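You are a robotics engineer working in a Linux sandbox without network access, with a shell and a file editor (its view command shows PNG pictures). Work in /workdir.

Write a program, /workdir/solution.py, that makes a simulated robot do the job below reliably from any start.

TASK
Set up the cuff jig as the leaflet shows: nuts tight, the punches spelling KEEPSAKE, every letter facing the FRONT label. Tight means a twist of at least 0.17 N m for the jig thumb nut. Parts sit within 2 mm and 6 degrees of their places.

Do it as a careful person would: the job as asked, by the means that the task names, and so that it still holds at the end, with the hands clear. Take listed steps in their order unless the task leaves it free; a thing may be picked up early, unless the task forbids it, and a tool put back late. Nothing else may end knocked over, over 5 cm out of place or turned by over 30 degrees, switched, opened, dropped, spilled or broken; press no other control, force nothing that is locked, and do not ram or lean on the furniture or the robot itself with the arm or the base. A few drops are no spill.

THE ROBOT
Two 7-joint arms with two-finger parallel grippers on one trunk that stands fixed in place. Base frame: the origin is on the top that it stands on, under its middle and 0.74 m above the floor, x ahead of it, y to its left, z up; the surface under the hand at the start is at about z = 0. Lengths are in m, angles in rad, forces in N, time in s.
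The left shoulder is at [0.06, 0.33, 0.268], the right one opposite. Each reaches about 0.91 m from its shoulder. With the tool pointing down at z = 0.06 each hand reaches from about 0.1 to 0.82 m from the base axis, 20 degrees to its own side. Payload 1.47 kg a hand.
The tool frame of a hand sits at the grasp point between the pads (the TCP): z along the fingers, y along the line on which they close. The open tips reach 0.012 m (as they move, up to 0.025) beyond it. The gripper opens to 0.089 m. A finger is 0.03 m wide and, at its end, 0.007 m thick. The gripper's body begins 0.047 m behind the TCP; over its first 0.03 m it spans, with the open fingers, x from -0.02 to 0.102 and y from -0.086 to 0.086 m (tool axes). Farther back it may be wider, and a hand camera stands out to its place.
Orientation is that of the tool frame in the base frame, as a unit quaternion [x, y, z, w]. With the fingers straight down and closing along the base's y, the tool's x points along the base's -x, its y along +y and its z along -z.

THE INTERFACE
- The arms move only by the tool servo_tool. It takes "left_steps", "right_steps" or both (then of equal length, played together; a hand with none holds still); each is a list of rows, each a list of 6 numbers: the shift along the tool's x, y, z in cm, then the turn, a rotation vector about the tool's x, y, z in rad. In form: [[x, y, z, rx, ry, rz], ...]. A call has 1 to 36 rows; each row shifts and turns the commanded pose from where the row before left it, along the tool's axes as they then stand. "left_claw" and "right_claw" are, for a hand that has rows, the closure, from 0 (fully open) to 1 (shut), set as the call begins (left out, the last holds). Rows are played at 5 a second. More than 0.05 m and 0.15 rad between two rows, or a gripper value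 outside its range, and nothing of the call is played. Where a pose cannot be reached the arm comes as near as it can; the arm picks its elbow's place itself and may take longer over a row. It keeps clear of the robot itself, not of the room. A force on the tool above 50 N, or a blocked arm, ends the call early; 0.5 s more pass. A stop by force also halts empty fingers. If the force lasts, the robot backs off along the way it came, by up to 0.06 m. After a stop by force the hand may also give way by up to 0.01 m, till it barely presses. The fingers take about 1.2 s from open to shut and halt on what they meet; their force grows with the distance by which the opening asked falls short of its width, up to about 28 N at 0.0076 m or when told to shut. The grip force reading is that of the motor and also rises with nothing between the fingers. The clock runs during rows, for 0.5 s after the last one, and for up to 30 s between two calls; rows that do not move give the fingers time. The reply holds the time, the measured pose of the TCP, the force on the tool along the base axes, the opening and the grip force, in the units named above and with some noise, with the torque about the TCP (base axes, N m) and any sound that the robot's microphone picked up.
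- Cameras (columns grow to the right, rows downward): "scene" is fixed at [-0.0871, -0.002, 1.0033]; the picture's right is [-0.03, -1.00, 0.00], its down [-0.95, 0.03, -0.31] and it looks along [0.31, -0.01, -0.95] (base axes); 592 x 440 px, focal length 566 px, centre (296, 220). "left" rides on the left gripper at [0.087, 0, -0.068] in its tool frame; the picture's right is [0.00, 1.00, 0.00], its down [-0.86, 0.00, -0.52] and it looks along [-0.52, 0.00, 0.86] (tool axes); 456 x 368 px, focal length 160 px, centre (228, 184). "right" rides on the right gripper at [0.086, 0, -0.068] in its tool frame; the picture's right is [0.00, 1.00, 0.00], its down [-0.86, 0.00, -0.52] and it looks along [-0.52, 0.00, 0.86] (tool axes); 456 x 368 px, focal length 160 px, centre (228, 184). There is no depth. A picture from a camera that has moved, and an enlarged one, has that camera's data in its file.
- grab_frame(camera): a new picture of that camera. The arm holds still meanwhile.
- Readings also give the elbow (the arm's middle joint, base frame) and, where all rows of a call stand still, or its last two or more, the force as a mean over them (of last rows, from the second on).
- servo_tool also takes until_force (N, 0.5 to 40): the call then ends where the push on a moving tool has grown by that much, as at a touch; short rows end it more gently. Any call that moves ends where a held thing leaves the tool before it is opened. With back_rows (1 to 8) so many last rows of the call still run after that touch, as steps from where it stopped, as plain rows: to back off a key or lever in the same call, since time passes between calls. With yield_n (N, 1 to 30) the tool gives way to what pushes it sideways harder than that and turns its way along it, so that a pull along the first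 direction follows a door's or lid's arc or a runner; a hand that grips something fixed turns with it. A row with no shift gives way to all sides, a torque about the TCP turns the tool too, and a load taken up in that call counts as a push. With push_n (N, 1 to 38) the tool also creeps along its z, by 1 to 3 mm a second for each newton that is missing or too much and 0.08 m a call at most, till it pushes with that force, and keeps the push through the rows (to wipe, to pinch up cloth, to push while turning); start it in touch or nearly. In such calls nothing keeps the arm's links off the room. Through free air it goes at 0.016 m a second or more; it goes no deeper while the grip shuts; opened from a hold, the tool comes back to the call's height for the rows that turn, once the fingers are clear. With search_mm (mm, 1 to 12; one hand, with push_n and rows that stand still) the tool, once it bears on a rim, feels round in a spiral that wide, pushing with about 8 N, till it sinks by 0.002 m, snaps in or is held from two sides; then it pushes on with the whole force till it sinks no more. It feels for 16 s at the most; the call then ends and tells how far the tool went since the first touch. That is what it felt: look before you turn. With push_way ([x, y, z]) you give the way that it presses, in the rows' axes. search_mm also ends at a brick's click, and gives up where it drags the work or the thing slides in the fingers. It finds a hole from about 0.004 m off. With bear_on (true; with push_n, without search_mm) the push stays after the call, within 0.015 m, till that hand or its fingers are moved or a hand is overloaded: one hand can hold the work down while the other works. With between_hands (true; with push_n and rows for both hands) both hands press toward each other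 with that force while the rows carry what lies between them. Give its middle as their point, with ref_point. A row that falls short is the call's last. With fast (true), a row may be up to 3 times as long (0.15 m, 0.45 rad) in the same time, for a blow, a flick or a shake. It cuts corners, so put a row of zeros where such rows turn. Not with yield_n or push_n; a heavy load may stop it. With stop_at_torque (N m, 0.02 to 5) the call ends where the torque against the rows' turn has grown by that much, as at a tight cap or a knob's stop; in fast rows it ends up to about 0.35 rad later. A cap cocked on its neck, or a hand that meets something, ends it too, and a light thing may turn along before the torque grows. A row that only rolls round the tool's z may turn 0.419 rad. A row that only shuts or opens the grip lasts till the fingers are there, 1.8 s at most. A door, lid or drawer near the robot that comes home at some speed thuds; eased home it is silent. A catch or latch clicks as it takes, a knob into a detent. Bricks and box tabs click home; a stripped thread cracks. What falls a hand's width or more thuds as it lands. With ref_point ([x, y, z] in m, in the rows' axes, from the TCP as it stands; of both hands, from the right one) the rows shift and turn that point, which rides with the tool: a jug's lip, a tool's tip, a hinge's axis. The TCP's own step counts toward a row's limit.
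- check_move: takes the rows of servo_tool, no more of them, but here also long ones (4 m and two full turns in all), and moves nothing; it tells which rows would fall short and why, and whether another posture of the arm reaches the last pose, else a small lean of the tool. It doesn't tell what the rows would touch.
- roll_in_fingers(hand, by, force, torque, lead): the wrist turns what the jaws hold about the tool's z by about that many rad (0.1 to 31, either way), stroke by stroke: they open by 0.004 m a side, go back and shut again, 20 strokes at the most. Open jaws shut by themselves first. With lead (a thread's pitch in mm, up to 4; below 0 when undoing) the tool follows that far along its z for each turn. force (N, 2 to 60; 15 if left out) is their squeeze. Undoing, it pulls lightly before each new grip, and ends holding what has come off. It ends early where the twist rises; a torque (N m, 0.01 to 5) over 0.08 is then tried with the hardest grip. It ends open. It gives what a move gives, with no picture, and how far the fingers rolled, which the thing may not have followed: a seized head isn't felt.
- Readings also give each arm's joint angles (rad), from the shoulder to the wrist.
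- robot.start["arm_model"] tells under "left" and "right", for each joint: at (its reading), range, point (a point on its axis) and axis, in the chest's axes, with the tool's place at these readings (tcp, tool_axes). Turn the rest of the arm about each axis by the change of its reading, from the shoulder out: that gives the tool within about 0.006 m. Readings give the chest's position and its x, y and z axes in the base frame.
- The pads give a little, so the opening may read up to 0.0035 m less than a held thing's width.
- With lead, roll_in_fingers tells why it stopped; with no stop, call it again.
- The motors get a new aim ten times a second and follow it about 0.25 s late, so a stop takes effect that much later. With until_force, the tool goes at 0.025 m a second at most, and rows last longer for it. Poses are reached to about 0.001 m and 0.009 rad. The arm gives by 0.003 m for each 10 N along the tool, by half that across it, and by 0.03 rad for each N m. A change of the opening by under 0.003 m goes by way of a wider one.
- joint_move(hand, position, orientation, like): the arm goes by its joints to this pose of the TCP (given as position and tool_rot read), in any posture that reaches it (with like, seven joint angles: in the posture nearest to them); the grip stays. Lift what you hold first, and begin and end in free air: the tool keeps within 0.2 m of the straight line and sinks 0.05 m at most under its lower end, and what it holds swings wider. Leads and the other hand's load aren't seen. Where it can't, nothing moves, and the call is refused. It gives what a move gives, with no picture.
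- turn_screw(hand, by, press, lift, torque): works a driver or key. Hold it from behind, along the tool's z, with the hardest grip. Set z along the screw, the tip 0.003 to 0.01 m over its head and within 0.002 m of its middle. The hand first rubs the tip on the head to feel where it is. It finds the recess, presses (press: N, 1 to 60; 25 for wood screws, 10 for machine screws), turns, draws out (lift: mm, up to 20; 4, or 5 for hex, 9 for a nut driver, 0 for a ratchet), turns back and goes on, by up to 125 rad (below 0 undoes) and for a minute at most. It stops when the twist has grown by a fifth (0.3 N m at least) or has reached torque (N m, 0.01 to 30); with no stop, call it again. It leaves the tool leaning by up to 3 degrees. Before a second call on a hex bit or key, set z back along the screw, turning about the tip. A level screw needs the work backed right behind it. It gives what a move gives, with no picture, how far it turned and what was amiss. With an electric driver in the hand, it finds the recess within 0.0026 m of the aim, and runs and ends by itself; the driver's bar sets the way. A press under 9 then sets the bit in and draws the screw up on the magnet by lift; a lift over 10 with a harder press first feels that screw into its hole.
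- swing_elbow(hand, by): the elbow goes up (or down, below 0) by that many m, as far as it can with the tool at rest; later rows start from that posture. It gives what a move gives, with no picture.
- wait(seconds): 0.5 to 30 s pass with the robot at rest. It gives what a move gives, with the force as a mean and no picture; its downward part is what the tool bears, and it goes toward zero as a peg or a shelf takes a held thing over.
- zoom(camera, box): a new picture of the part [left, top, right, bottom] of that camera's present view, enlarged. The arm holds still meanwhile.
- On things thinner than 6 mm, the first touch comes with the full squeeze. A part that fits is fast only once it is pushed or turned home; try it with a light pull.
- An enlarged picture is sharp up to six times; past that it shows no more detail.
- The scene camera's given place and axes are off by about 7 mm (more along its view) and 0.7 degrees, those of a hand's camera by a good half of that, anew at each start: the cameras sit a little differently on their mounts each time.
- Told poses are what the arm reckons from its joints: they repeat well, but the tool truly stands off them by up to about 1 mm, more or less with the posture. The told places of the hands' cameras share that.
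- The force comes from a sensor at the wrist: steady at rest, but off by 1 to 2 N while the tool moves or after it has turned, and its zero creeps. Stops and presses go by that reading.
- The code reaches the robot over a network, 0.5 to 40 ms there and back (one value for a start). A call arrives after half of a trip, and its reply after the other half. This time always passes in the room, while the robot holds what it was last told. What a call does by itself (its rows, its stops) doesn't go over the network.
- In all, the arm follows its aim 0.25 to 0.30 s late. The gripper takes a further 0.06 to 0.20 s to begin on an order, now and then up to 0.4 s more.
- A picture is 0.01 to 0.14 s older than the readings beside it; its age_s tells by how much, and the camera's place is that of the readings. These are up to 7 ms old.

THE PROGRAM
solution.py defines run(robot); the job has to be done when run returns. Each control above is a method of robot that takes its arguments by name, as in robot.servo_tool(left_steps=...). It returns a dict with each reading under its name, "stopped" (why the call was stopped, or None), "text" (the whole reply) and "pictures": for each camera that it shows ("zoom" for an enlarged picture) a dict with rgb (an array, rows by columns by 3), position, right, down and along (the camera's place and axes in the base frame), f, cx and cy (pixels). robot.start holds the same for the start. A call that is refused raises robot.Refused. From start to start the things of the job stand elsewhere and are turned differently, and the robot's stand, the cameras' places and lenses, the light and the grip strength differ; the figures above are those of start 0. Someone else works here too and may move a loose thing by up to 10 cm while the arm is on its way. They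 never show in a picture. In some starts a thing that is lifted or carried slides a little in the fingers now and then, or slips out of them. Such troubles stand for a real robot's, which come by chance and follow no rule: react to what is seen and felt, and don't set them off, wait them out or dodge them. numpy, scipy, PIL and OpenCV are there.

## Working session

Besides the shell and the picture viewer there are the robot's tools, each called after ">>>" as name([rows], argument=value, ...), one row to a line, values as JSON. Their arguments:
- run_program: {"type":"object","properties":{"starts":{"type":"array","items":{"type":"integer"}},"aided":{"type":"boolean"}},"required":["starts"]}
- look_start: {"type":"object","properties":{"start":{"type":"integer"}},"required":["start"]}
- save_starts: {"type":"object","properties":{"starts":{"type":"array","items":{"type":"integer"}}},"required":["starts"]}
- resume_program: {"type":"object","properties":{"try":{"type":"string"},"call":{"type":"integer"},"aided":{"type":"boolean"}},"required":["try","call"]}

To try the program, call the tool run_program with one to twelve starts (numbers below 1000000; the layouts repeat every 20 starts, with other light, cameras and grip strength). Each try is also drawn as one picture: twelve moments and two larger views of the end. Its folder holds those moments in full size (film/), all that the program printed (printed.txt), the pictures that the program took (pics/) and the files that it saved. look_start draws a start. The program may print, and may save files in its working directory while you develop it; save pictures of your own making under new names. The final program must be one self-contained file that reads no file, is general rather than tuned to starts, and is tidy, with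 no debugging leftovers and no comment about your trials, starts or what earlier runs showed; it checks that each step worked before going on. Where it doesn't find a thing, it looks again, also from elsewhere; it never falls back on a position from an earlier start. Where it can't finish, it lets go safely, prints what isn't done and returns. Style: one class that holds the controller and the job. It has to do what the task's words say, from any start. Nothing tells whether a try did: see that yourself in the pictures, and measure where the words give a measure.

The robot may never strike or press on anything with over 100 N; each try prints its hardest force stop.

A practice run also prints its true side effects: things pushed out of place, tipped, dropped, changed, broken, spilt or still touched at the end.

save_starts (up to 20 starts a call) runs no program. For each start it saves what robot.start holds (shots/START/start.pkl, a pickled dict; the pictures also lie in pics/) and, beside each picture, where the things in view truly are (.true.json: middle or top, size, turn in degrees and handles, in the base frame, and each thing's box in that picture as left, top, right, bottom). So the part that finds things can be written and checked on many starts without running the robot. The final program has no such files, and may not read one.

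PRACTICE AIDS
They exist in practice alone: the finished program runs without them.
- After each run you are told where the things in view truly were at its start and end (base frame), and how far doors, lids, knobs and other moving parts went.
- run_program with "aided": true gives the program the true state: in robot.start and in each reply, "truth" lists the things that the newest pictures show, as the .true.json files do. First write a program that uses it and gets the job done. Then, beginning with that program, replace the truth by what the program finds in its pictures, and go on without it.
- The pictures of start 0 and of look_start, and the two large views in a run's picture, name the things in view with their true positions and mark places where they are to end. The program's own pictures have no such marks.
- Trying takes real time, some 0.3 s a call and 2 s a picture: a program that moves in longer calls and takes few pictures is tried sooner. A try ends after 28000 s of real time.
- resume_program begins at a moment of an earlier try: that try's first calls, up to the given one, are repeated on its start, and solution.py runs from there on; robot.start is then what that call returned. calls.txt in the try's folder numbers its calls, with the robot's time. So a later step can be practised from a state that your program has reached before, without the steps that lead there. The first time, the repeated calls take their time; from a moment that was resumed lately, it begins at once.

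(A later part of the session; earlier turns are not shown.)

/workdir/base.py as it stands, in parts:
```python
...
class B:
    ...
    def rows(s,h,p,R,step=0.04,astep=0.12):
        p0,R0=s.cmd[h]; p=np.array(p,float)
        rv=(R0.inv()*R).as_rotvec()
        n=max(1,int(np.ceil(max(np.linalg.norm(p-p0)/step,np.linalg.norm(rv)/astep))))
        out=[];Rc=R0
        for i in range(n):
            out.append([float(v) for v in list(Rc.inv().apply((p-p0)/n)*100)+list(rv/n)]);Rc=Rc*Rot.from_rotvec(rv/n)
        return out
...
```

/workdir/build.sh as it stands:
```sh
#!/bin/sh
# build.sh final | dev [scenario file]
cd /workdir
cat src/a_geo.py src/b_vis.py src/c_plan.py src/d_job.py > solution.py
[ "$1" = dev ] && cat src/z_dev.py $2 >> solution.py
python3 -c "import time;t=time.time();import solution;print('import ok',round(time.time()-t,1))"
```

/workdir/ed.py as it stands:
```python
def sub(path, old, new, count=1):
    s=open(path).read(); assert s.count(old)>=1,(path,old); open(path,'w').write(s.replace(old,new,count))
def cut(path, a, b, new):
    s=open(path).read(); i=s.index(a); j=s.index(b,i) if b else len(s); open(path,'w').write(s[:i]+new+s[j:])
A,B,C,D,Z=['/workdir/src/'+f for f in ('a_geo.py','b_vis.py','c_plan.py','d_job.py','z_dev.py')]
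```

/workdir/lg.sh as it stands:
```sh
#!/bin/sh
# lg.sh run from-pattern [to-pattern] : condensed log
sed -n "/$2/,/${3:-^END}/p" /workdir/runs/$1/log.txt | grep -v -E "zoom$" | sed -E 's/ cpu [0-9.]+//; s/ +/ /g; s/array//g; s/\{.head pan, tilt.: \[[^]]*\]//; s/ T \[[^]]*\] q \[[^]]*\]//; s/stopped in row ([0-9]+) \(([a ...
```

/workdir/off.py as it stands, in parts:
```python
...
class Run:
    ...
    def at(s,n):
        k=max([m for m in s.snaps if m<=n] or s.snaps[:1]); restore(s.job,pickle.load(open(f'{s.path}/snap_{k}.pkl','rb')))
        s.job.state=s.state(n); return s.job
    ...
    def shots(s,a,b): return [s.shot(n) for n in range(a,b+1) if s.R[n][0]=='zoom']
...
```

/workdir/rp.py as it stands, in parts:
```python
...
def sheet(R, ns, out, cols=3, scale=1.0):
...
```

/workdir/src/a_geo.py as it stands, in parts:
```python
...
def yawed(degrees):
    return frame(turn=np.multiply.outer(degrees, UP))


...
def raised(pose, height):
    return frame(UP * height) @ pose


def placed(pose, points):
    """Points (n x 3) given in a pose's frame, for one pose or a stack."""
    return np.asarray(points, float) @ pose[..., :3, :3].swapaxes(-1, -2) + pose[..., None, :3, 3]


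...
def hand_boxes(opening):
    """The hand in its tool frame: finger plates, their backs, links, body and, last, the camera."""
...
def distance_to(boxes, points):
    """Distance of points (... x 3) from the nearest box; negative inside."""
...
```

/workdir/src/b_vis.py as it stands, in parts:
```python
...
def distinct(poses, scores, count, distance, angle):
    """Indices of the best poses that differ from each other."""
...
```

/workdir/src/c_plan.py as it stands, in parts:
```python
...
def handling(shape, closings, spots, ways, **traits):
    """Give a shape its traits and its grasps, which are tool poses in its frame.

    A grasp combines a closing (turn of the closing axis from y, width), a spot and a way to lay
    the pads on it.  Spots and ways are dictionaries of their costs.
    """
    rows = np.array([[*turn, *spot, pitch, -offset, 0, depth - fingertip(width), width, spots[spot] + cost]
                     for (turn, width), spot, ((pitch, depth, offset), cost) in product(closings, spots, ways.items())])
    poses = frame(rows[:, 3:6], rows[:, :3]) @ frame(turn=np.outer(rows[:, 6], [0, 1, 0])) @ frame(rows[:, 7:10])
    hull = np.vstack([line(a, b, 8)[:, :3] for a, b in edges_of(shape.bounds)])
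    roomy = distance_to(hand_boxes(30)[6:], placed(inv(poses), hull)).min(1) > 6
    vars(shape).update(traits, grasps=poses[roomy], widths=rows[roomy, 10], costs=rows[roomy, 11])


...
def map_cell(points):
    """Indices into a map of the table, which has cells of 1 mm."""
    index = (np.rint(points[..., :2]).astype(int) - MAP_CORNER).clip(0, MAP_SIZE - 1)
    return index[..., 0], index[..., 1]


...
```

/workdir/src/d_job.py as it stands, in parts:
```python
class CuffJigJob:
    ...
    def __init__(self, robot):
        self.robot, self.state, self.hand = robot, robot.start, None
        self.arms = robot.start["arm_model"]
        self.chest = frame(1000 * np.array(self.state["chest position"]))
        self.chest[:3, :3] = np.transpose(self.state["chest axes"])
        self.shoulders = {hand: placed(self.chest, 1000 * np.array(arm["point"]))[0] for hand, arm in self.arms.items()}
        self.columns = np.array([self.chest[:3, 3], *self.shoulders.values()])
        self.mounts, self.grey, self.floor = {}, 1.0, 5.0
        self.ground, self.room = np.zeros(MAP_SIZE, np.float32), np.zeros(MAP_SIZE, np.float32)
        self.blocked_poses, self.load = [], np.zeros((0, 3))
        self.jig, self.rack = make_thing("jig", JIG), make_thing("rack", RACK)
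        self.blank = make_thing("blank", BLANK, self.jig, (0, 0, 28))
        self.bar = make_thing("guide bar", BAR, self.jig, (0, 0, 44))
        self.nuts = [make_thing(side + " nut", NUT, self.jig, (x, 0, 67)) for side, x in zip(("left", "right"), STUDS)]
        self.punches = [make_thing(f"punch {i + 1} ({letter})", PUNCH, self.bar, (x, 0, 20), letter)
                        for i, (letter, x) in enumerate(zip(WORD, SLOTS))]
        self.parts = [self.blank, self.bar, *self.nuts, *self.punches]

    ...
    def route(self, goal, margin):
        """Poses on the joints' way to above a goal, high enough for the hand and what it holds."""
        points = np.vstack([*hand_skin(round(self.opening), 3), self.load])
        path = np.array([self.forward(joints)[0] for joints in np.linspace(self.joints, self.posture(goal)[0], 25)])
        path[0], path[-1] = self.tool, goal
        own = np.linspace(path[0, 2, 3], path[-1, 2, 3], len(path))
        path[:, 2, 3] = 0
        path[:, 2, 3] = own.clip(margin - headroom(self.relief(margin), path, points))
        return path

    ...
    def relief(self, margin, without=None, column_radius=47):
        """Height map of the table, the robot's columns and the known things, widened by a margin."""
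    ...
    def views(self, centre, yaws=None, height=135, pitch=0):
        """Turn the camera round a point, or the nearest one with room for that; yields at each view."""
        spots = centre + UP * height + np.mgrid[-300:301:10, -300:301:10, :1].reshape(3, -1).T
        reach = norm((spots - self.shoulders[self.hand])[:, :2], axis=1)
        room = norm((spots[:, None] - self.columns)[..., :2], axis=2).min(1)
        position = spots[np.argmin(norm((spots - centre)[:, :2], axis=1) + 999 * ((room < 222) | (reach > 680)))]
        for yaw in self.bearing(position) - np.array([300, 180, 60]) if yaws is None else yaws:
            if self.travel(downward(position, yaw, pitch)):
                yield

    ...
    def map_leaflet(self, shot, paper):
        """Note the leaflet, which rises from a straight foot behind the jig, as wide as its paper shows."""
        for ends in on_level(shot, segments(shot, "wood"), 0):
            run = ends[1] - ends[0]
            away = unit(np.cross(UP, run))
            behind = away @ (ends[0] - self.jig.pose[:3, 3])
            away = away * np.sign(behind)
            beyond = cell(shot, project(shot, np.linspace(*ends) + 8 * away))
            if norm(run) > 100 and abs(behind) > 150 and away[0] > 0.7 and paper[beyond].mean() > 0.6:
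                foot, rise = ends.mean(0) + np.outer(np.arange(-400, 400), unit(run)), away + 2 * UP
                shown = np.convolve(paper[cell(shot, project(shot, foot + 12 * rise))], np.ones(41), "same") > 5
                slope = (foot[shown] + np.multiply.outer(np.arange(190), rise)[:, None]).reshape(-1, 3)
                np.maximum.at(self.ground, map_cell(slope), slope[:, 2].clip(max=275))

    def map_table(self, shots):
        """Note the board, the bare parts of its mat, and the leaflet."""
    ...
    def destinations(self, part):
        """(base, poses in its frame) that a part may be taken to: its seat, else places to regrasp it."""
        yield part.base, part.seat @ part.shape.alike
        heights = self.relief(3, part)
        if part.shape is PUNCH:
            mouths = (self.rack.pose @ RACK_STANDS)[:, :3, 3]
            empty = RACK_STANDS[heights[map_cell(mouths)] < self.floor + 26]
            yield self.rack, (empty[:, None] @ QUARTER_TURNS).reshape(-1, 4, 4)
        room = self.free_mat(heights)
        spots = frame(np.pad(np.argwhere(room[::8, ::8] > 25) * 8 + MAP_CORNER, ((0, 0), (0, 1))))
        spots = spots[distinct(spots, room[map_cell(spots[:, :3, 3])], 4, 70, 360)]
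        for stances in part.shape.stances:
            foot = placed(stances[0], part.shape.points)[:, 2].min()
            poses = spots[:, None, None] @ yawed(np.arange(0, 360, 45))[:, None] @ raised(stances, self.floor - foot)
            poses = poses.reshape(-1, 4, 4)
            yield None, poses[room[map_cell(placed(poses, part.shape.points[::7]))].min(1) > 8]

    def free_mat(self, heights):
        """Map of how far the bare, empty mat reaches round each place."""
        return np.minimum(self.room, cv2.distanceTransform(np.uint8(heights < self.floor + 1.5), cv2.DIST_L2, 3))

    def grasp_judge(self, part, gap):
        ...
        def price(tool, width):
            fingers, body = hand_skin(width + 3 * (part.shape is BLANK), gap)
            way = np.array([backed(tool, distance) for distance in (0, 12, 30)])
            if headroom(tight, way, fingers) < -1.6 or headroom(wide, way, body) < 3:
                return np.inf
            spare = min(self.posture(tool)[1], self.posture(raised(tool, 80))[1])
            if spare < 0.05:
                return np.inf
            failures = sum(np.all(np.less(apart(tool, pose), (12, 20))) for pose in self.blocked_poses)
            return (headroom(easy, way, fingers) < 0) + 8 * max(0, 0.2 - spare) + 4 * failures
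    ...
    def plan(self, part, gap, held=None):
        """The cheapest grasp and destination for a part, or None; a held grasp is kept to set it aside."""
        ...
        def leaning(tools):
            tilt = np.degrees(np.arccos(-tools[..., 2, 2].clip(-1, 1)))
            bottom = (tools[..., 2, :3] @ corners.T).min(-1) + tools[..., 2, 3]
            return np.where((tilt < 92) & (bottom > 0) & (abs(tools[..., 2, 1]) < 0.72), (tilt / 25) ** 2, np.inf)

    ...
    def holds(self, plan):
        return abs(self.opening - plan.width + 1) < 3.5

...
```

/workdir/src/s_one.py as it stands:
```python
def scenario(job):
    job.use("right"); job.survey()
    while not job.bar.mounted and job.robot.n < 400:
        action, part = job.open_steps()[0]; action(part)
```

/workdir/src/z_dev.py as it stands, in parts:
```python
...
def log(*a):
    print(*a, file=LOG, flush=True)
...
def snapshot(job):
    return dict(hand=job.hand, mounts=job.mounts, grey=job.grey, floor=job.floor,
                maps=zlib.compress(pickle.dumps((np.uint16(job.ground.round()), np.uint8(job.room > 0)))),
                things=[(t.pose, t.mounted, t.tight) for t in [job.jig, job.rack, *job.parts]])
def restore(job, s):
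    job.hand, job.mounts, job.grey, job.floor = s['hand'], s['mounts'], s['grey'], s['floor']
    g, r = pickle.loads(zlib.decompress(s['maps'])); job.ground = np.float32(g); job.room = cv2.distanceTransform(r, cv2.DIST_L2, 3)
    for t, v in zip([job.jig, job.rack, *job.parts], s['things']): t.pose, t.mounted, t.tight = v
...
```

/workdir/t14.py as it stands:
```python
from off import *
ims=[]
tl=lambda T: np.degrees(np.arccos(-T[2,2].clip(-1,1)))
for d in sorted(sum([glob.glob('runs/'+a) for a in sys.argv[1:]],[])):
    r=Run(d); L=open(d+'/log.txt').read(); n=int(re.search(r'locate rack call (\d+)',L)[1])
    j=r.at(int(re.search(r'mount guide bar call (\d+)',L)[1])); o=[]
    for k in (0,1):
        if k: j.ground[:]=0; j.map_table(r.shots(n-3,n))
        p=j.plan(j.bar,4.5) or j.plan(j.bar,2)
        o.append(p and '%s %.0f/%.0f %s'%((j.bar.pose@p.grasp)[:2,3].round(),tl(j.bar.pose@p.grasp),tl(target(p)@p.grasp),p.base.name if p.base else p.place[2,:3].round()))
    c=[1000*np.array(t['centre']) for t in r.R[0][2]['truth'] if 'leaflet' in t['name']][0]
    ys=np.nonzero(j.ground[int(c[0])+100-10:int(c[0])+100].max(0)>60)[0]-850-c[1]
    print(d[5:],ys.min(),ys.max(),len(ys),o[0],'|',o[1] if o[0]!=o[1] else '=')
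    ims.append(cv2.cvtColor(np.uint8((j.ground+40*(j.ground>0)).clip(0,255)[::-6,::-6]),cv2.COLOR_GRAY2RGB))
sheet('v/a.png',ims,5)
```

View /workdir/runs/029_start83/film.png

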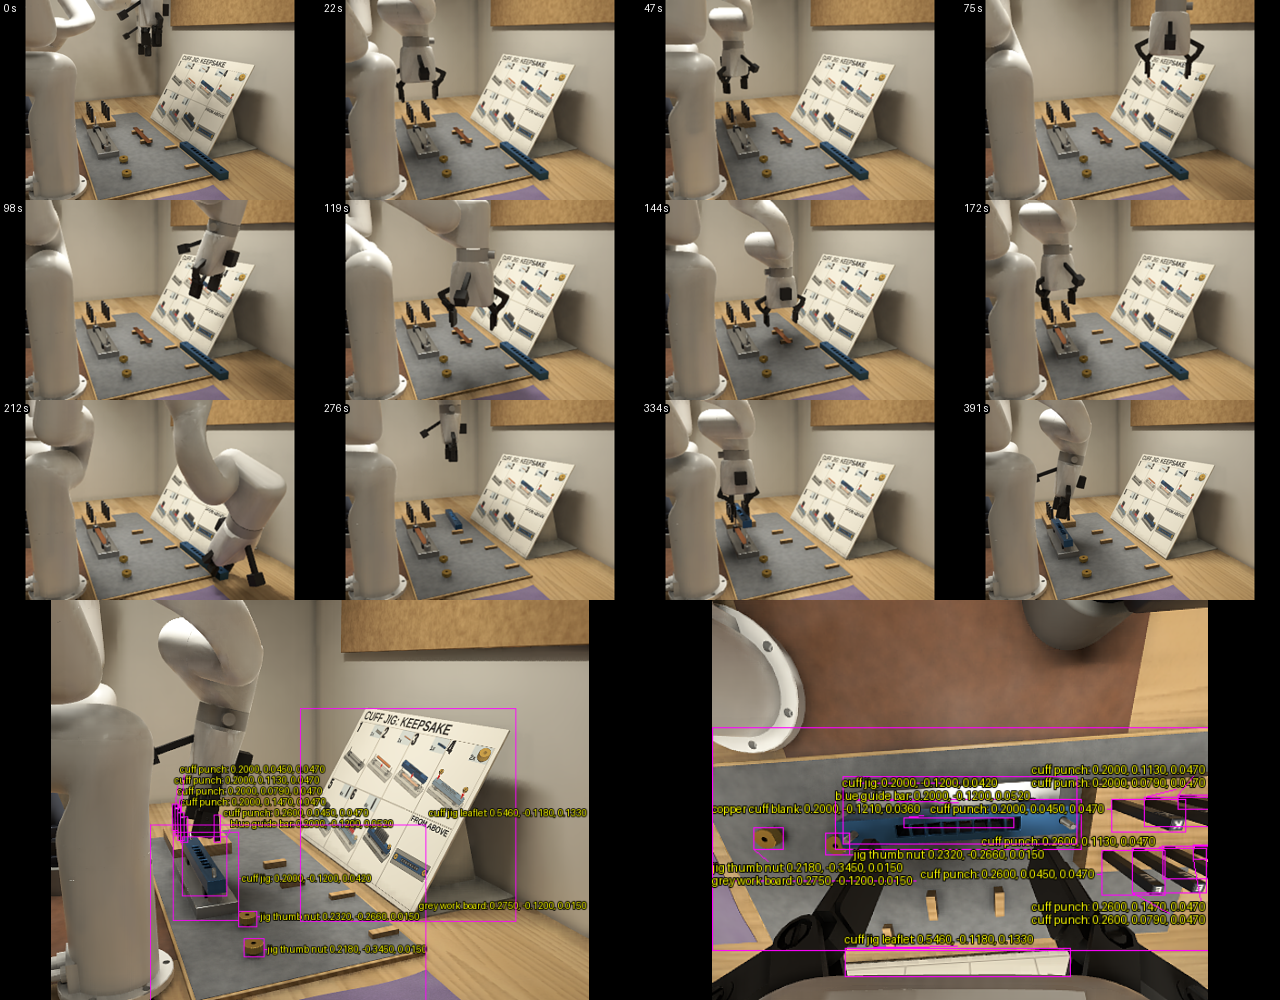

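```bash
cd /workdir && cp -r src src_v5 && cat > e1.py <<'E'
from ed import *
sub(C,'''    roomy = distance_to(hand_boxes(30)[6:], placed(inv(poses), hull)).min(1) > 6
    vars(shape).update(traits, grasps=poses[roomy], widths=rows[roomy, 10], costs=rows[roomy, 11])''',
'''    sound = distance_to(hand_boxes(30)[6:], placed(inv(poses), hull)).min(1) > 6
    # Held far from its middle, a part pivots under its weight unless the pads lie square on it.
    sound &= (abs(rows[:, 3]) <= 40) | (rows[:, 6] % 90 == 0)
    vars(shape).update(traits, grasps=poses[sound], widths=rows[sound, 10], costs=rows[sound, 11])''')
sub(D,'(tilt < 92)','(tilt < 80)')
sub(D,'self.mounts, self.grey, self.floor = {}, 1.0, 5.0','self.mounts, self.grey, self.floor, self.wall = {}, 1.0, 5.0, np.inf')
sub(D,'''        """Poses on the joints' way to above a goal, high enough for the hand and what it holds."""''',
'''        """Poses on the joints' way to above a goal that keep the hand and its load off the things and the wall."""''')
sub(D,'''        path[0], path[-1] = self.tool, goal
''','''        path[0], path[-1] = self.tool, goal
        path[:, 0, 3] -= (placed(path, points)[..., 0].max(1) + margin - self.wall).clip(0)
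''')
sub(D,'''        position = spots[np.argmin(norm((spots - centre)[:, :2], axis=1) + 999 * ((room < 222) | (reach > 680)))]
''','''        cramped = (room < 222) | (reach > 680) | (spots[:, 0] > self.wall - 150)
        position = spots[np.argmin(norm((spots - centre)[:, :2], axis=1) + 999 * cramped)]
''')
sub(D,'''        """Note the leaflet, which rises from a straight foot behind the jig, as wide as its paper shows."""''',
'''        """Note the leaflet, which leans from a straight foot behind the jig towards the wall, and that wall."""''')
sub(D,'''                np.maximum.at(self.ground, map_cell(slope), slope[:, 2].clip(max=275))
''','''                np.maximum.at(self.ground, map_cell(slope), slope[:, 2].clip(max=275))
                self.wall = min(self.wall, ends[:, 0].mean() + 170)
''')
sub(D,'''            if spare < 0.05:
''','''            if spare < 0.05 or placed(tool, body)[:, 0].max() > self.wall:
''')
sub(Z,"floor=job.floor,","floor=job.floor, wall=job.wall,")
sub(Z,"    g, r = pickle.loads","    job.wall = s.get('wall', np.inf)\n    g, r = pickle.loads")
E
python3 e1.py && sed -i "s/print(d\[5:\],ys.min()/print(d[5:],'wall',round(j.wall-c[0]),ys.min()/" t14.py && python3 t14.py '029*' '026*' '022*' 2>&1 | tail -30; ./build.sh dev src/s_one.py
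```

```text
022_start23 wall 65 -229.0 229.0 459 [ 437. -333.] 5/0 [ 0.  0. -1.] | [ 438. -393.] 5/0 [ 0.  0. -1.]
022_start40 wall 73 -229.0 228.0 458 [ 315. -356.] 0/0 jig | =
022_start41 wall 72 -229.0 230.0 460 [ 390. -250.] 0/0 jig | =
022_start43 wall 73 -228.0 228.0 457 None | =
022_start44 wall 73 -230.0 231.0 462 [ 313. -315.] 0/0 jig | =
022_start46 wall 74 -226.0 230.0 457 [ 394. -346.] 0/0 jig | =
022_start47 wall 71 -229.0 231.0 461 [ 340. -406.] 0/0 jig | [ 380. -408.] 0/0 jig
022_start49 wall 74 -226.0 231.0 458 [ 316. -414.] 0/0 jig | =
022_start50 wall 74 -229.0 228.0 458 [ 351. -363.] 31/15 jig | =
022_start52 wall 70 -227.0 231.0 459 [ 491. -199.] 0/0 jig | =
026_start60 wall 74 -229.0 227.0 457 [ 315. -356.] 0/0 jig | =
026_start61 wall 74 -228.0 237.0 466 [ 391. -249.] 0/0 jig | =
026_start62 wall 70 -229.0 228.0 458 [ 352. -399.] 0/0 jig | =
026_start63 wall 72 -228.0 226.0 455 None | =
026_start64 wall 74 -228.0 227.0 456 [ 313. -315.] 0/0 jig | =
026_start65 wall 73 -226.0 230.0 457 [ 350. -325.] 25/15 jig | =
026_start68 wall 75 -229.0 226.0 456 [ 394. -402.] 7/0 jig | =
026_start69 wall 74 -227.0 228.0 456 [ 315. -413.] 0/0 jig | =
026_start70 wall 75 -227.0 229.0 457 [ 351. -363.] 31/15 jig | =
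026_start71 wall 68 -230.0 227.0 458 [ 481. -295.] 4/0 jig | =
029_start83 wall 73 -228.0 226.0 455 None | =
import ok 0.7
```

```bash
cd /workdir && cat > t16.py <<'E'
from off import *
ims=[]
for d in ['029_start83','026_start63','022_start43','022_start23']:
    r=Run('runs/'+d); L=open('runs/'+d+'/log.txt').read(); n=int(re.search(r'locate rack call (\d+)',L)[1])
    j=r.at(int(re.search(r'mount guide bar call (\d+)',L)[1])); j.ground[:]=0; j.map_table(r.shots(n-3,n))
    print([len(p) for b,p in j.destinations(j.bar)], np.unique(list(j.destinations(j.bar))[2][1][:,:2,3],axis=0).tolist())
    room=j.free_mat(j.relief(3,j.bar))
    im=np.uint8((room*4+50*(room>0)).clip(0,255)[200:560,400:1060][::-1,::-1]); ims.append(cv2.cvtColor(im,cv2.COLOR_GRAY2RGB))
sheet('v/a.png',ims,2)
E
python3 t16.py
```

```text
[2, 0, 64, 0] [[300.0, -242.0], [308.0, -314.0], [348.0, 22.0], [348.0, 102.0]]
[2, 0, 64, 0] [[284.0, -26.0], [300.0, -242.0], [308.0, -314.0], [348.0, 62.0]]
[2, 0, 64, 0] [[300.0, -242.0], [308.0, -314.0], [348.0, 22.0], [348.0, 102.0]]
[2, 2, 64, 6] [[284.0, -362.0], [284.0, -226.0], [316.0, -298.0], [348.0, 62.0]]
```

View /workdir/v/a.png

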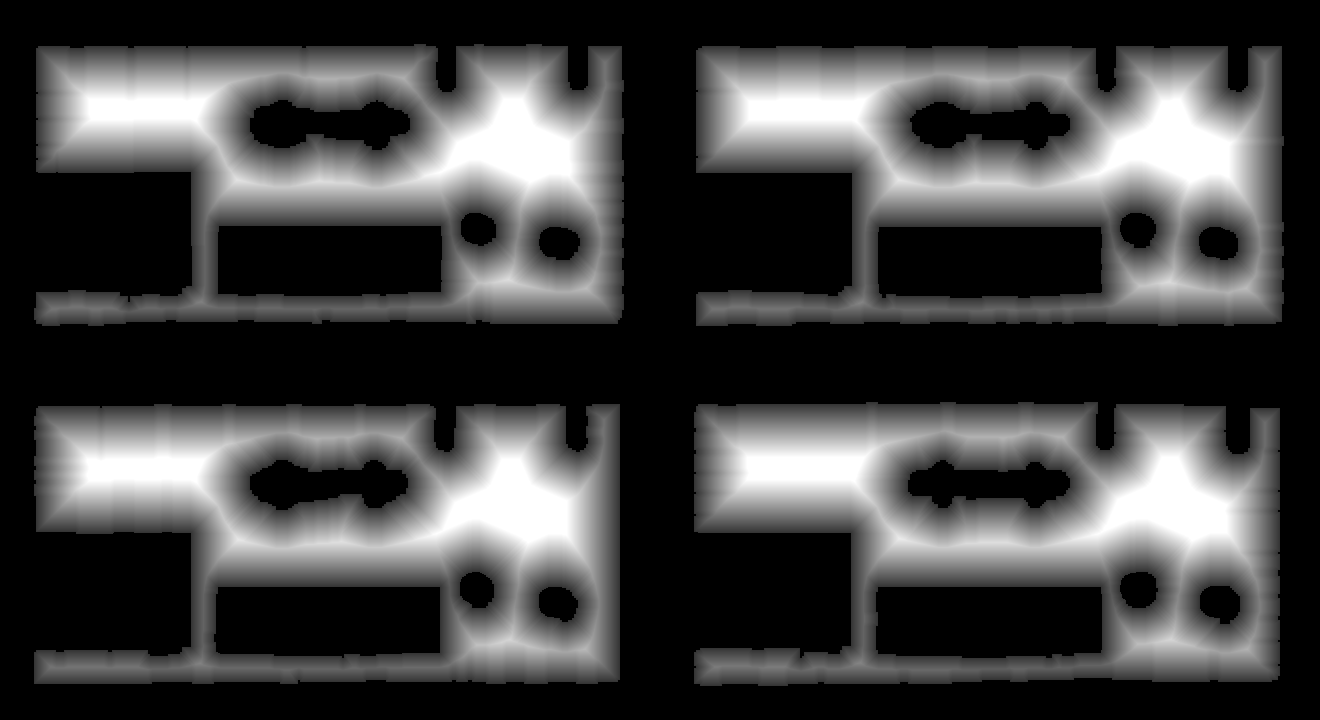

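```bash
cd /workdir && cat > e1.py <<'E'
from ed import *
cut(D,'''        spots = spots[distinct(spots, room[map_cell(spots[:, :3, 3])], 4, 70, 360)]''','''    def free_mat''',
'''        places = spots[:, None] @ yawed(np.arange(0, 360, 45))
        for stances in part.shape.stances:
            body = placed(stances[0], part.shape.points)
            spare = room[map_cell(placed(places, body[::7]))].min(2)
            best = distinct(spots, spare.max(1), 4, 70, 360)
            poses = places[best][spare[best] > 8, None] @ raised(stances, self.floor - body[:, 2].min())
            yield None, poses.reshape(-1, 4, 4)

''')
E
python3 e1.py; python3 t16.py; python3 t14.py '029*' '026_start63' '022_start?3' 2>&1 | tail -30; python3 - <<'E'
import os; os.chdir('/workdir')
import sys; sys.path.insert(0,'/workdir')
from off import *
r=Run('runs/026_start63'); j=r.at(400)
for p in (j.blank,j.bar,j.nuts[0],j.punches[7]):
    t=time.time(); print(p.name,[(len(q),np.unique(q[:,:2,3].round(),axis=0).tolist()[:4]) for b,q in j.destinations(p) if b is None],round(time.time()-t,2))
j.room[:]=0; print([len(q) for b,q in j.destinations(j.bar)], j.plan(j.nuts[0],2))
E
./build.sh dev src/s_one.py
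```

```text
[2, 8, 64, 24] [[292.0, -234.0], [316.0, -306.0], [348.0, 30.0], [348.0, 102.0]]
[2, 8, 64, 24] [[276.0, -114.0], [292.0, -234.0], [316.0, -306.0], [348.0, 62.0]]
[2, 8, 64, 24] [[276.0, -122.0], [292.0, -234.0], [316.0, -306.0], [348.0, 62.0]]
[2, 8, 64, 24] [[276.0, -34.0], [292.0, -234.0], [316.0, -306.0], [348.0, 70.0]]
022_start23 wall 65 -229.0 229.0 459 [ 437. -333.] 5/0 [ 0.  0. -1.] | [ 438. -393.] 5/0 [ 0.  0. -1.]
022_start43 wall 73 -228.0 228.0 457 [ 437. -332.] 5/0 [ 0.  0. -1.] | [ 438. -392.] 5/0 [ 0.  0. -1.]
026_start63 wall 72 -228.0 226.0 455 [ 436. -333.] 5/0 [ 0.  0. -1.] | [ 437. -393.] 5/0 [ 0.  0. -1.]
029_start83 wall 73 -228.0 226.0 455 [ 437. -333.] 4/0 [ 0.  0. -1.] | [ 438. -393.] 4/0 [ 0.  0. -1.]
blank [(12, [[268.0, -106.0], [300.0, -298.0], [316.0, -2.0], [364.0, 62.0]])] 0.11
guide bar [(8, [[268.0, -114.0], [276.0, -282.0], [276.0, -186.0], [380.0, 54.0]]), (64, [[292.0, -234.0], [316.0, -306.0], [348.0, 46.0], [348.0, 118.0]]), (24, [[268.0, -114.0], [276.0, -282.0], [276.0, -186.0], [380.0, 54.0]])] 0.61
left nut [(32, [[284.0, -234.0], [316.0, -298.0], [348.0, 78.0], [356.0, 6.0]]), (768, [[292.0, -234.0], [316.0, -306.0], [348.0, 30.0], [348.0, 102.0]]), (32, [[284.0, -234.0], [316.0, -298.0], [348.0, 78.0], [356.0, 6.0]])] 0.11
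punch 8 (E) [(128, [[308.0, -314.0], [308.0, -242.0], [348.0, 6.0], [348.0, 78.0]])] 0.05
[2, 0, 0, 0] namespace(grasp=array([[ 0.87,  0.5 , -0.  ,  0.  ],
       [ 0.5 , -0.87, -0.  ,  0.  ],
       [-0.  ,  0.  , -1.  , 21.39],
       [ 0.  ,  0.  ,  0.  ,  1.  ]]), width=np.float64(23.4), gap=2, base=namespace(name='jig', shape=namespace(colour='steel', boxes=array([[[-107.6 ,  107.6 ],
        [ -29.5 ,   29.5 ],
        [   0.  ,   17.5 ]],

       [[ -76.  ,   76.  ],
        [  -6.7 ,    6.7 ],
        [  17.4 ,   27.  ]],

       [[ -81.  ,  -76.  ],
        [ -12.5 ,   12.5 ],
        [  17.4 ,   31.  ]],

       [[  76.  ,   81.  ],
        [ -12.5 ,   12.5 ],
        [  17.4 ,   31.  ]],

       [[ -76.  ,  -64.  ],
        [ -12.5 ,   -8.75],
        [  17.4 ,   31.  ]],

       [[ -76.  ,  -64.  ],
        [   8.75,   12.5 ],
        [  17.4 ,   31.  ]],

       [[  64.  ,   76.  ],
        [ -12.5 ,   -8.75],
        [  17.4 ,   31.  ]],

       [[  64.  ,   76.  ],
        [   8.75,   12.5 ],
        [  17.4 ,   31.  ]]]), rounds=[(-92, 10, 17.5, 33.5), (92, 10, 17.5, 33.5), (-92, 3, 33.5, 66), (92, 3, 33.5, 66)], edges=array([[-107.6 ,  -29.5 ,    2.92,    0.  ,    0.  ,    1.  ],
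       [-107.6 ,  -29.5 ,    5.83,    0.  ,    0.  ,    1.  ],
       [-107.6 ,  -29.5 ,    8.75,    0.  ,    0.  ,    1.  ],
       ...,
       [  92.  ,   -2.  ,   67.  ,    1.  ,   -0.  ,    0.  ],
       [  93.  ,   -1.73,   67.  ,    0.87,    0.5 ,    0.  ],
       [  93.73,   -1.  ,   67.  ,    0.5 ,    0.87,    0.  ]], shape=(804, 6)), points=array([[-107.6 ,  -29.5 ,    0.  ],
       [-107.6 ,  -29.5 ,    2.92],
       [-107.6 ,  -29.5 ,    5.83],
       ...,
       [  92.  ,   -2.  ,   67.  ],
       [  93.  ,   -1.73,   67.  ],
       [  93.73,   -1.  ,   67.  ]], shape=(6306, 3)), bounds=array([[-107.6,  107.6],
       [ -29.5,   29.5],
       [   0. ,   67. ]])), base=None, seat=array([[1., 0., 0., 0.],
       [0., 1., 0., 0.],
       [0., 0., 1., 0.],
       [0., 0., 0., 1.]]), letter=None, pose=array([[  -0.  ,    1.  ,    0.  ,  199.6 ],
       [  -1.  ,   -0.  ,    0.  , -120.3 ],
       [   0.  ,   -0.  ,    1.  ,    8.25],
       [   0.  ,    0.  ,    0.  ,    1.  ]]), mounted=False, tight=False, tries=0), place=array([[ -0.87,   0.5 ,   0.  , -92.  ],
       [ -0.5 ,  -0.87,   0.  ,   0.  ],
       [  0.  ,   0.  ,   1.  ,  67.  ],
       [  0.  ,   0.  ,   0.  ,   1.  ]]))
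import ok 0.7
```

>>> run_program(starts=[83,43,63,23], aided=true)

```text
start 83: the program ran to its end; ended at 484 s after 258 calls; force stops 0; side effects: none; picture: runs/030_start83/film.png
truly, at the start (base frame, m): copper cuff blank middle [0.335, -0.12, 0.021], turned -90.0 degrees; blue guide bar middle [0.438, -0.333, 0.01], turned -89.0 degrees; cuff punch middle [0.26, 0.113, 0.047], turned -90.0 degrees; cuff punch middle [0.2, 0.147, 0.047], turned -90.0 degrees; cuff punch middle [0.26, 0.045, 0.047], turned -90.0 degrees; cuff punch middle [0.2, 0.079, 0.047], turned -90.0 degrees; cuff punch middle [0.26, 0.147, 0.047], turned -90.0 degrees; cuff punch middle [0.2, 0.113, 0.047], turned -90.0 degrees; cuff punch middle [0.2, 0.045, 0.047], turned -90.0 degrees; cuff punch middle [0.26, 0.079, 0.047], turned -90.0 degrees; jig thumb nut middle [0.232, -0.266, 0.015], turned -105.0 degrees; jig thumb nut middle [0.218, -0.345, 0.015], turned 103.0 degrees; cuff jig leaflet middle [0.546, -0.118, 0.133], turned -89.0 degrees; grey work board middle [0.275, -0.12, 0.015], turned -90.0 degrees; cuff jig middle [0.2, -0.12, 0.042], turned -90.0 degrees
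truly, at the end (base frame, m): copper cuff blank middle [0.2, -0.12, 0.036], turned 90.0 degrees; blue guide bar middle [0.2, -0.12, 0.052], turned -90.0 degrees; cuff punch middle [0.26, 0.113, 0.047], turned -90.0 degrees; cuff punch middle [0.2, 0.147, 0.047], turned -90.0 degrees; cuff punch middle [0.26, 0.045, 0.047], turned -90.0 degrees; cuff punch middle [0.2, 0.079, 0.047], turned -90.0 degrees; cuff punch middle [0.26, 0.147, 0.047], turned -90.0 degrees; cuff punch middle [0.2, 0.113, 0.047], turned -90.0 degrees; cuff punch middle [0.2, 0.045, 0.047], turned -90.0 degrees; cuff punch middle [0.26, 0.079, 0.047], turned -90.0 degrees; jig thumb nut middle [0.232, -0.266, 0.015], turned -105.0 degrees; jig thumb nut middle [0.218, -0.345, 0.015], turned 103.0 degrees; cuff jig middle [0.2, -0.12, 0.042], turned -90.0 degrees; grey work board middle [0.275, -0.12, 0.015], turned -90.0 degrees; cuff jig leaflet middle [0.546, -0.118, 0.133], turned -89.0 degrees

start 43: the program ran to its end; ended at 445 s after 240 calls; force stops 0; side effects: none; picture: runs/030_start43/film.png
truly, at the start (base frame, m): copper cuff blank middle [0.335, -0.12, 0.021], turned -90.0 degrees; blue guide bar middle [0.438, -0.333, 0.01], turned -89.0 degrees; cuff punch middle [0.26, 0.113, 0.047], turned -90.0 degrees; cuff punch middle [0.2, 0.147, 0.047], turned -90.0 degrees; cuff punch middle [0.26, 0.045, 0.047], turned -90.0 degrees; cuff punch middle [0.2, 0.079, 0.047], turned -90.0 degrees; cuff punch middle [0.26, 0.147, 0.047], turned -90.0 degrees; cuff punch middle [0.2, 0.113, 0.047], turned -90.0 degrees; cuff punch middle [0.2, 0.045, 0.047], turned -90.0 degrees; cuff punch middle [0.26, 0.079, 0.047], turned -90.0 degrees; jig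 thumb nut middle [0.232, -0.266, 0.015], turned -105.0 degrees; jig thumb nut middle [0.218, -0.345, 0.015], turned 103.0 degrees; cuff jig leaflet middle [0.546, -0.118, 0.133], turned -89.0 degrees; grey work board middle [0.275, -0.12, 0.015], turned -90.0 degrees; cuff jig middle [0.2, -0.12, 0.042], turned -90.0 degrees
truly, at the end (base frame, m): copper cuff blank middle [0.2, -0.12, 0.036], turned -90.0 degrees; blue guide bar middle [0.2, -0.119, 0.052], turned 90.0 degrees; cuff punch middle [0.26, 0.113, 0.047], turned -90.0 degrees; cuff punch middle [0.2, 0.147, 0.047], turned -90.0 degrees; cuff punch middle [0.26, 0.045, 0.047], turned -90.0 degrees; cuff punch middle [0.2, 0.079, 0.047], turned -90.0 degrees; cuff punch middle [0.26, 0.147, 0.047], turned -90.0 degrees; cuff punch middle [0.2, 0.113, 0.047], turned -90.0 degrees; cuff punch middle [0.2, 0.045, 0.047], turned -90.0 degrees; cuff punch middle [0.26, 0.079, 0.047], turned -90.0 degrees; jig thumb nut middle [0.232, -0.266, 0.015], turned -105.0 degrees; jig thumb nut middle [0.218, -0.345, 0.015], turned 103.0 degrees; cuff jig middle [0.2, -0.12, 0.042], turned -90.0 degrees; grey work board middle [0.275, -0.12, 0.015], turned -90.0 degrees; cuff jig leaflet middle [0.546, -0.118, 0.133], turned -89.0 degrees

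start 63: the program ran to its end; ended at 458 s after 242 calls; force stops 0; side effects: none; picture: runs/030_start63/film.png
truly, at the start (base frame, m): copper cuff blank middle [0.335, -0.12, 0.021], turned -90.0 degrees; blue guide bar middle [0.438, -0.333, 0.01], turned -89.0 degrees; cuff punch middle [0.26, 0.113, 0.047], turned -90.0 degrees; cuff punch middle [0.2, 0.147, 0.047], turned -90.0 degrees; cuff punch middle [0.26, 0.045, 0.047], turned -90.0 degrees; cuff punch middle [0.2, 0.079, 0.047], turned -90.0 degrees; cuff punch middle [0.26, 0.147, 0.047], turned -90.0 degrees; cuff punch middle [0.2, 0.113, 0.047], turned -90.0 degrees; cuff punch middle [0.2, 0.045, 0.047], turned -90.0 degrees; cuff punch middle [0.26, 0.079, 0.047], turned -90.0 degrees; jig thumb nut middle [0.232, -0.266, 0.015], turned -105.0 degrees; jig thumb nut middle [0.218, -0.345, 0.015], turned 103.0 degrees; cuff jig leaflet middle [0.546, -0.119, 0.133], turned -89.0 degrees; grey work board middle [0.275, -0.12, 0.015], turned -90.0 degrees; cuff jig middle [0.2, -0.12, 0.042], turned -90.0 degrees
truly, at the end (base frame, m): copper cuff blank middle [0.2, -0.12, 0.036], turned 90.0 degrees; blue guide bar middle [0.2, -0.119, 0.052], turned -90.0 degrees; cuff punch middle [0.26, 0.113, 0.047], turned -90.0 degrees; cuff punch middle [0.2, 0.147, 0.047], turned -90.0 degrees; cuff punch middle [0.26, 0.045, 0.047], turned -90.0 degrees; cuff punch middle [0.2, 0.079, 0.047], turned -90.0 degrees; cuff punch middle [0.26, 0.147, 0.047], turned -90.0 degrees; cuff punch middle [0.2, 0.113, 0.047], turned -90.0 degrees; cuff punch middle [0.2, 0.045, 0.047], turned -90.0 degrees; cuff punch middle [0.26, 0.079, 0.047], turned -90.0 degrees; jig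 thumb nut middle [0.232, -0.266, 0.015], turned -105.0 degrees; jig thumb nut middle [0.218, -0.345, 0.015], turned 103.0 degrees; cuff jig middle [0.2, -0.12, 0.042], turned -90.0 degrees; grey work board middle [0.275, -0.12, 0.015], turned -90.0 degrees; cuff jig leaflet middle [0.546, -0.119, 0.133], turned -89.0 degrees

start 23: the program ran to its end; ended at 779 s after 436 calls; force stops 0; side effects: none; picture: runs/030_start23/film.png
truly, at the start (base frame, m): copper cuff blank middle [0.335, -0.12, 0.021], turned -90.0 degrees; blue guide bar middle [0.438, -0.333, 0.01], turned -89.0 degrees; cuff punch middle [0.26, 0.113, 0.047], turned -90.0 degrees; cuff punch middle [0.2, 0.147, 0.047], turned -90.0 degrees; cuff punch middle [0.26, 0.045, 0.047], turned -90.0 degrees; cuff punch middle [0.2, 0.079, 0.047], turned -90.0 degrees; cuff punch middle [0.26, 0.147, 0.047], turned -90.0 degrees; cuff punch middle [0.2, 0.113, 0.047], turned -90.0 degrees; cuff punch middle [0.2, 0.045, 0.047], turned -90.0 degrees; cuff punch middle [0.26, 0.079, 0.047], turned -90.0 degrees; jig thumb nut middle [0.232, -0.266, 0.015], turned -105.0 degrees; jig thumb nut middle [0.218, -0.345, 0.015], turned 103.0 degrees; cuff jig leaflet middle [0.546, -0.118, 0.133], turned -89.0 degrees; grey work board middle [0.275, -0.12, 0.015], turned -90.0 degrees; cuff jig middle [0.2, -0.12, 0.042], turned -90.0 degrees
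truly, at the end (base frame, m): copper cuff blank middle [0.2, -0.12, 0.036], turned -90.0 degrees; blue guide bar middle [0.316, -0.306, 0.114], turned 171.0 degrees; cuff punch middle [0.26, 0.113, 0.047], turned -90.0 degrees; cuff punch middle [0.2, 0.147, 0.047], turned -90.0 degrees; cuff punch middle [0.26, 0.045, 0.047], turned -90.0 degrees; cuff punch middle [0.2, 0.079, 0.047], turned -90.0 degrees; cuff punch middle [0.26, 0.147, 0.047], turned -90.0 degrees; cuff punch middle [0.2, 0.113, 0.047], turned -90.0 degrees; cuff punch middle [0.2, 0.045, 0.047], turned -90.0 degrees; cuff punch middle [0.26, 0.079, 0.047], turned -90.0 degrees; jig thumb nut middle [0.258, -0.268, 0.018], turned -101.0 degrees; jig thumb nut middle [0.218, -0.345, 0.015], turned 103.0 degrees; cuff jig middle [0.2, -0.12, 0.042], turned -90.0 degrees; cuff jig leaflet middle [0.546, -0.118, 0.133], turned -89.0 degrees; grey work board middle [0.275, -0.12, 0.015], turned -90.0 degrees; purple cloth middle [0.277, -0.573, 0.0], its own corners [[0.149, -0.443, 0.001], [0.145, -0.692, 0.001], [0.397, -0.699, 0.001], [0.401, -0.45, 0.002]], 100% lying open
```

```bash
cd /workdir && for s in 83 43 63; do echo == $s; ./lg.sh 030_start$s '>> mount guide' | grep -E 'mount|plan|pick|sight|put|seated|leant|END|lower' | sed -E 's/\[2\] \[[^]]*\]//' | cut -c1-170; done
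```

```text
== 83
>> mount guide bar call 110
 plan guide bar -> ('grasp', ([ 60. , 0. , -23.8, 0. , 0. , 180. ]), None, ([380. , 54. , 17.8, 127.3, 127.3, 0. ])) 
 pick guide bar -> True 
 sight guide bar ->  slid [ 0.7 0.1 1. 0. -1.7 -0.1] ERR [ 0.4 -0.8 0.8] tilt 178/178.3
 sight guide bar ->  slid [ 0.7 0.1 0.8 0. -1.6 -0. ] ERR [ 0.6 -0.7 0.6] tilt 179/179.8
 lower [ 380.1 115.4 42.3 126.4 -126.5 1.7] -> 0.843205934433719 
 put guide bar -> [380. 54. 17.8 127.3 127.3 0. ] 
 seated guide bar -> False [-175.2 179.5 -33.9 -180. 0.1 -0. ]
>> mount guide bar call 158
 plan guide bar -> ('grasp', ([ 11.9, -0. , -20.6, -46.6, 0. , 173.9]), None, ([364. , -2. , 113.8, -69.3, -69.3, -69.3])) 
 pick guide bar -> True 
 sight guide bar ->  slid [ 0.1 0. -0.5 0. -0.2 -0. ] ERR [ 0.1 -0.2 0.4] tilt 90/89.8
 sight guide bar ->  slid [ 0.1 0. -0.5 0. -0.2 -0. ] ERR [ 0.4 0.1 -0.2] tilt 90/90.0
 lower [364. -22.4 125.6 -90.8 90.9 52.3] -> 0.35925991890331943 
 put guide bar -> [364. -2. 113.8 -69.3 -69.3 -69.3] 
 seated guide bar -> False [-118.2 164.1 62.2 -0.2 -90. -0.2]
>> mount guide bar call 204
 plan guide bar -> ('grasp', ([ 5.1, -0. , 19.1, -178.5, 0. , 23.5]), 'jig', ([ 0., 0., 44., 0., 0., 180.])) 
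 pick guide bar -> True 
 sight guide bar -> [2] slid [ 0. -0. 0.8 -0. -0.3 -0.2] ERR [ 0.5 -0.9 -0.9] tilt 0/0.2
 sight guide bar -> [2] slid [ 0.2 -0. 0.7 -0. -0.3 -0.1] ERR [-0.2 -0.6 -1.3] tilt 1/0.3
 sight guide bar -> [2] slid [ 0.4 -0. 0.3 -0. -0.2 -0.1] ERR [-0.3 -1. -0. ] tilt 0/0.3
 lower [ 200.5 -115.3 71.3 119.4 119.3 -15.5] -> 0.06522950804246364 
 put guide bar -> [ 200.5 -120.2 51.8 -0. 0. 90.1] 
 seated guide bar -> True [ 0.2 0.1 -0.6 0. -0.1 -0.1]
END 484.4 [('left nut', False), ('right nut', False), ('punch 1 (K)', False), ('punch 2 (E)', False), ('punch 3 (E)', False), ('punch 4 (P)', False), ('punch 5 (S)', Fals
== 43
>> mount guide bar call 107
 plan guide bar -> ('grasp', ([ 60. , 0. , -27.8, 0. , 0. , 180. ]), None, ([ 380. , 54. , 17.4, 127.3, -127.3, -0. ])) 
 pick guide bar -> True 
 sight guide bar ->  slid [-0.4 0.1 2.1 0. -2.9 0. ] ERR [-0.7 0.2 -0.2] tilt 176/177.0
 sight guide bar ->  slid [ 0. 0. 0. 0. -0.1 0. ] ERR [-0.5 0.4 -0.4] tilt 178/179.7
 lower [ 379.9 -7.1 43.7 -125.7 -125.8 -3.3] -> 0.6648298081600146 
 put guide bar -> [ 380. 54. 17.4 127.3 -127.3 -0. ] 
 seated guide bar -> False [-174.6 179.9 -34.4 -180. -0.2 0. ]
>> mount guide bar call 151
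 plan guide bar -> ('grasp', ([ 11.9, -0. , -20.6, -46.6, 0. , 173.9]), None, ([ 292. , -234. , 113.4, -69.3, -69.3, -69.3])) 
 pick guide bar -> True 
 sight guide bar ->  slid [-0.3 0. -0.4 0. -0.6 -0. ] ERR [-0.3 0.1 -0.3] tilt 90/89.6
 sight guide bar ->  slid [-0.1 0. -0.5 0. -0.6 -0. ] ERR [-0.4 -0. -0.5] tilt 90/90.1
 lower [ 292. -254.3 125.2 -91.1 91.2 52. ] -> 0.5232373220097912 
 put guide bar -> [ 292. -234. 113.4 -69.3 -69.3 -69.3] 
 seated guide bar -> False [114.7 93.4 62. -0.2 -90. -0.2]
>> mount guide bar call 198
 plan guide bar -> ('grasp', ([ 5.1, 0. , 19.1, -0. , -165. , -0. ]), 'jig', ([ 0., 0., 44., 0., 0., 180.])) 
 pick guide bar -> True 
 sight guide bar -> [2] slid [ 0.4 0. 0.5 0. -0.5 -0.1] ERR [-0.4 -1. -1. ] tilt 0/0.7
 sight guide bar -> [2] slid [ 0.2 0. 0.5 0. -0.2 -0.1] ERR [-0.1 -0.1 -1.5] tilt 1/0.3
 lower [ 199.9 -114.5 71. 119.1 -119.2 15.9] -> -0.1146008200088744 
 put guide bar -> [ 199.9 -120. 51.4 -0. 0. 90. ] 
 seated guide bar -> True [-0.6 0.2 -0.5 -0. 0.1 0.2]
END 444.6 [('left nut', False), ('right nut', False), ('punch 1 (K)', False), ('punch 2 (E)', False), ('punch 3 (E)', False), ('punch 4 (P)', False), ('punch 5 (S)', Fals
== 63
>> mount guide bar call 108
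 plan guide bar -> ('grasp', ([ 60. , 0. , -27.8, 0. , 0. , 0. ]), None, ([380. , 54. , 17.7, 127.3, 127.3, 0. ])) 
 pick guide bar -> True 
 sight guide bar ->  slid [ 1.7 -0.1 -0.4 -0. 0.9 -0.1] ERR [-1.1 -0.3 -0. ] tilt 175/179.2
 sight guide bar ->  slid [ 1.6 -0.1 -0.4 -0. 0.8 -0.1] ERR [-1.1 -0.5 -0.1] tilt 176/179.8
 lower [380.2 112.8 44.1 127. 126.8 -0.9] -> 1.1954359681408278 
 put guide bar -> [380. 54. 17.7 127.3 127.3 0. ] 
 seated guide bar -> False [-174. 180.3 -34.4 -180. -0.2 -0.2]
>> mount guide bar call 154
 plan guide bar -> ('grasp', ([ 11.9, -0. , -20.6, -46.6, 0. , 173.9]), None, ([ 292. , -234. , 113.7, -69.3, -69.3, -69.3])) 
 pick guide bar -> True 
 sight guide bar ->  slid [ 0.4 0. -0.3 0. -0.3 -0. ] ERR [0.1 0.2 0.2] tilt 90/89.7
 sight guide bar ->  slid [ 0.5 0. -0.5 0. -0.3 -0.1] ERR [ 0.1 -0.5 -0.1] tilt 90/89.8
 lower [ 292. -253.3 125.9 -90.9 91. 52.3] -> 0.9126000937009735 
 put guide bar -> [ 292. -234. 113.7 -69.3 -69.3 -69.3] 
 seated guide bar -> False [113.8 92.4 62.1 -0.2 -90. -0.2]
>> mount guide bar call 200
 plan guide bar -> ('grasp', ([ 5.1, 0. , 19.1, -0. , -165. , -0. ]), 'jig', ([ 0., 0., 44., 0., 0., 180.])) 
 pick guide bar -> True 
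 sight guide bar -> [2] slid [ 0.1 -0. 0.6 -0. -0.8 -0. ] ERR [-0.2 -0.7 -0.3] tilt 1/1.0
 sight guide bar -> [2] slid [ 0.1 -0. 0.7 -0. -0.8 -0. ] ERR [ 0.1 -1.1 -0.6] tilt 1/0.2
 lower [ 199.5 -115.1 71.4 119. -118.7 16.5] -> -0.4385690483396161 
 put guide bar -> [ 199.6 -120.4 51.7 0. 0. 90.2] 
 seated guide bar -> True [-0.8 0.4 -0.5 0. -0. 0.1]
END 457.5 [('left nut', False), ('right nut', False), ('punch 1 (K)', False), ('punch 2 (E)', False), ('punch 3 (E)', False), ('punch 4 (P)', False), ('punch 5 (S)', Fals
```

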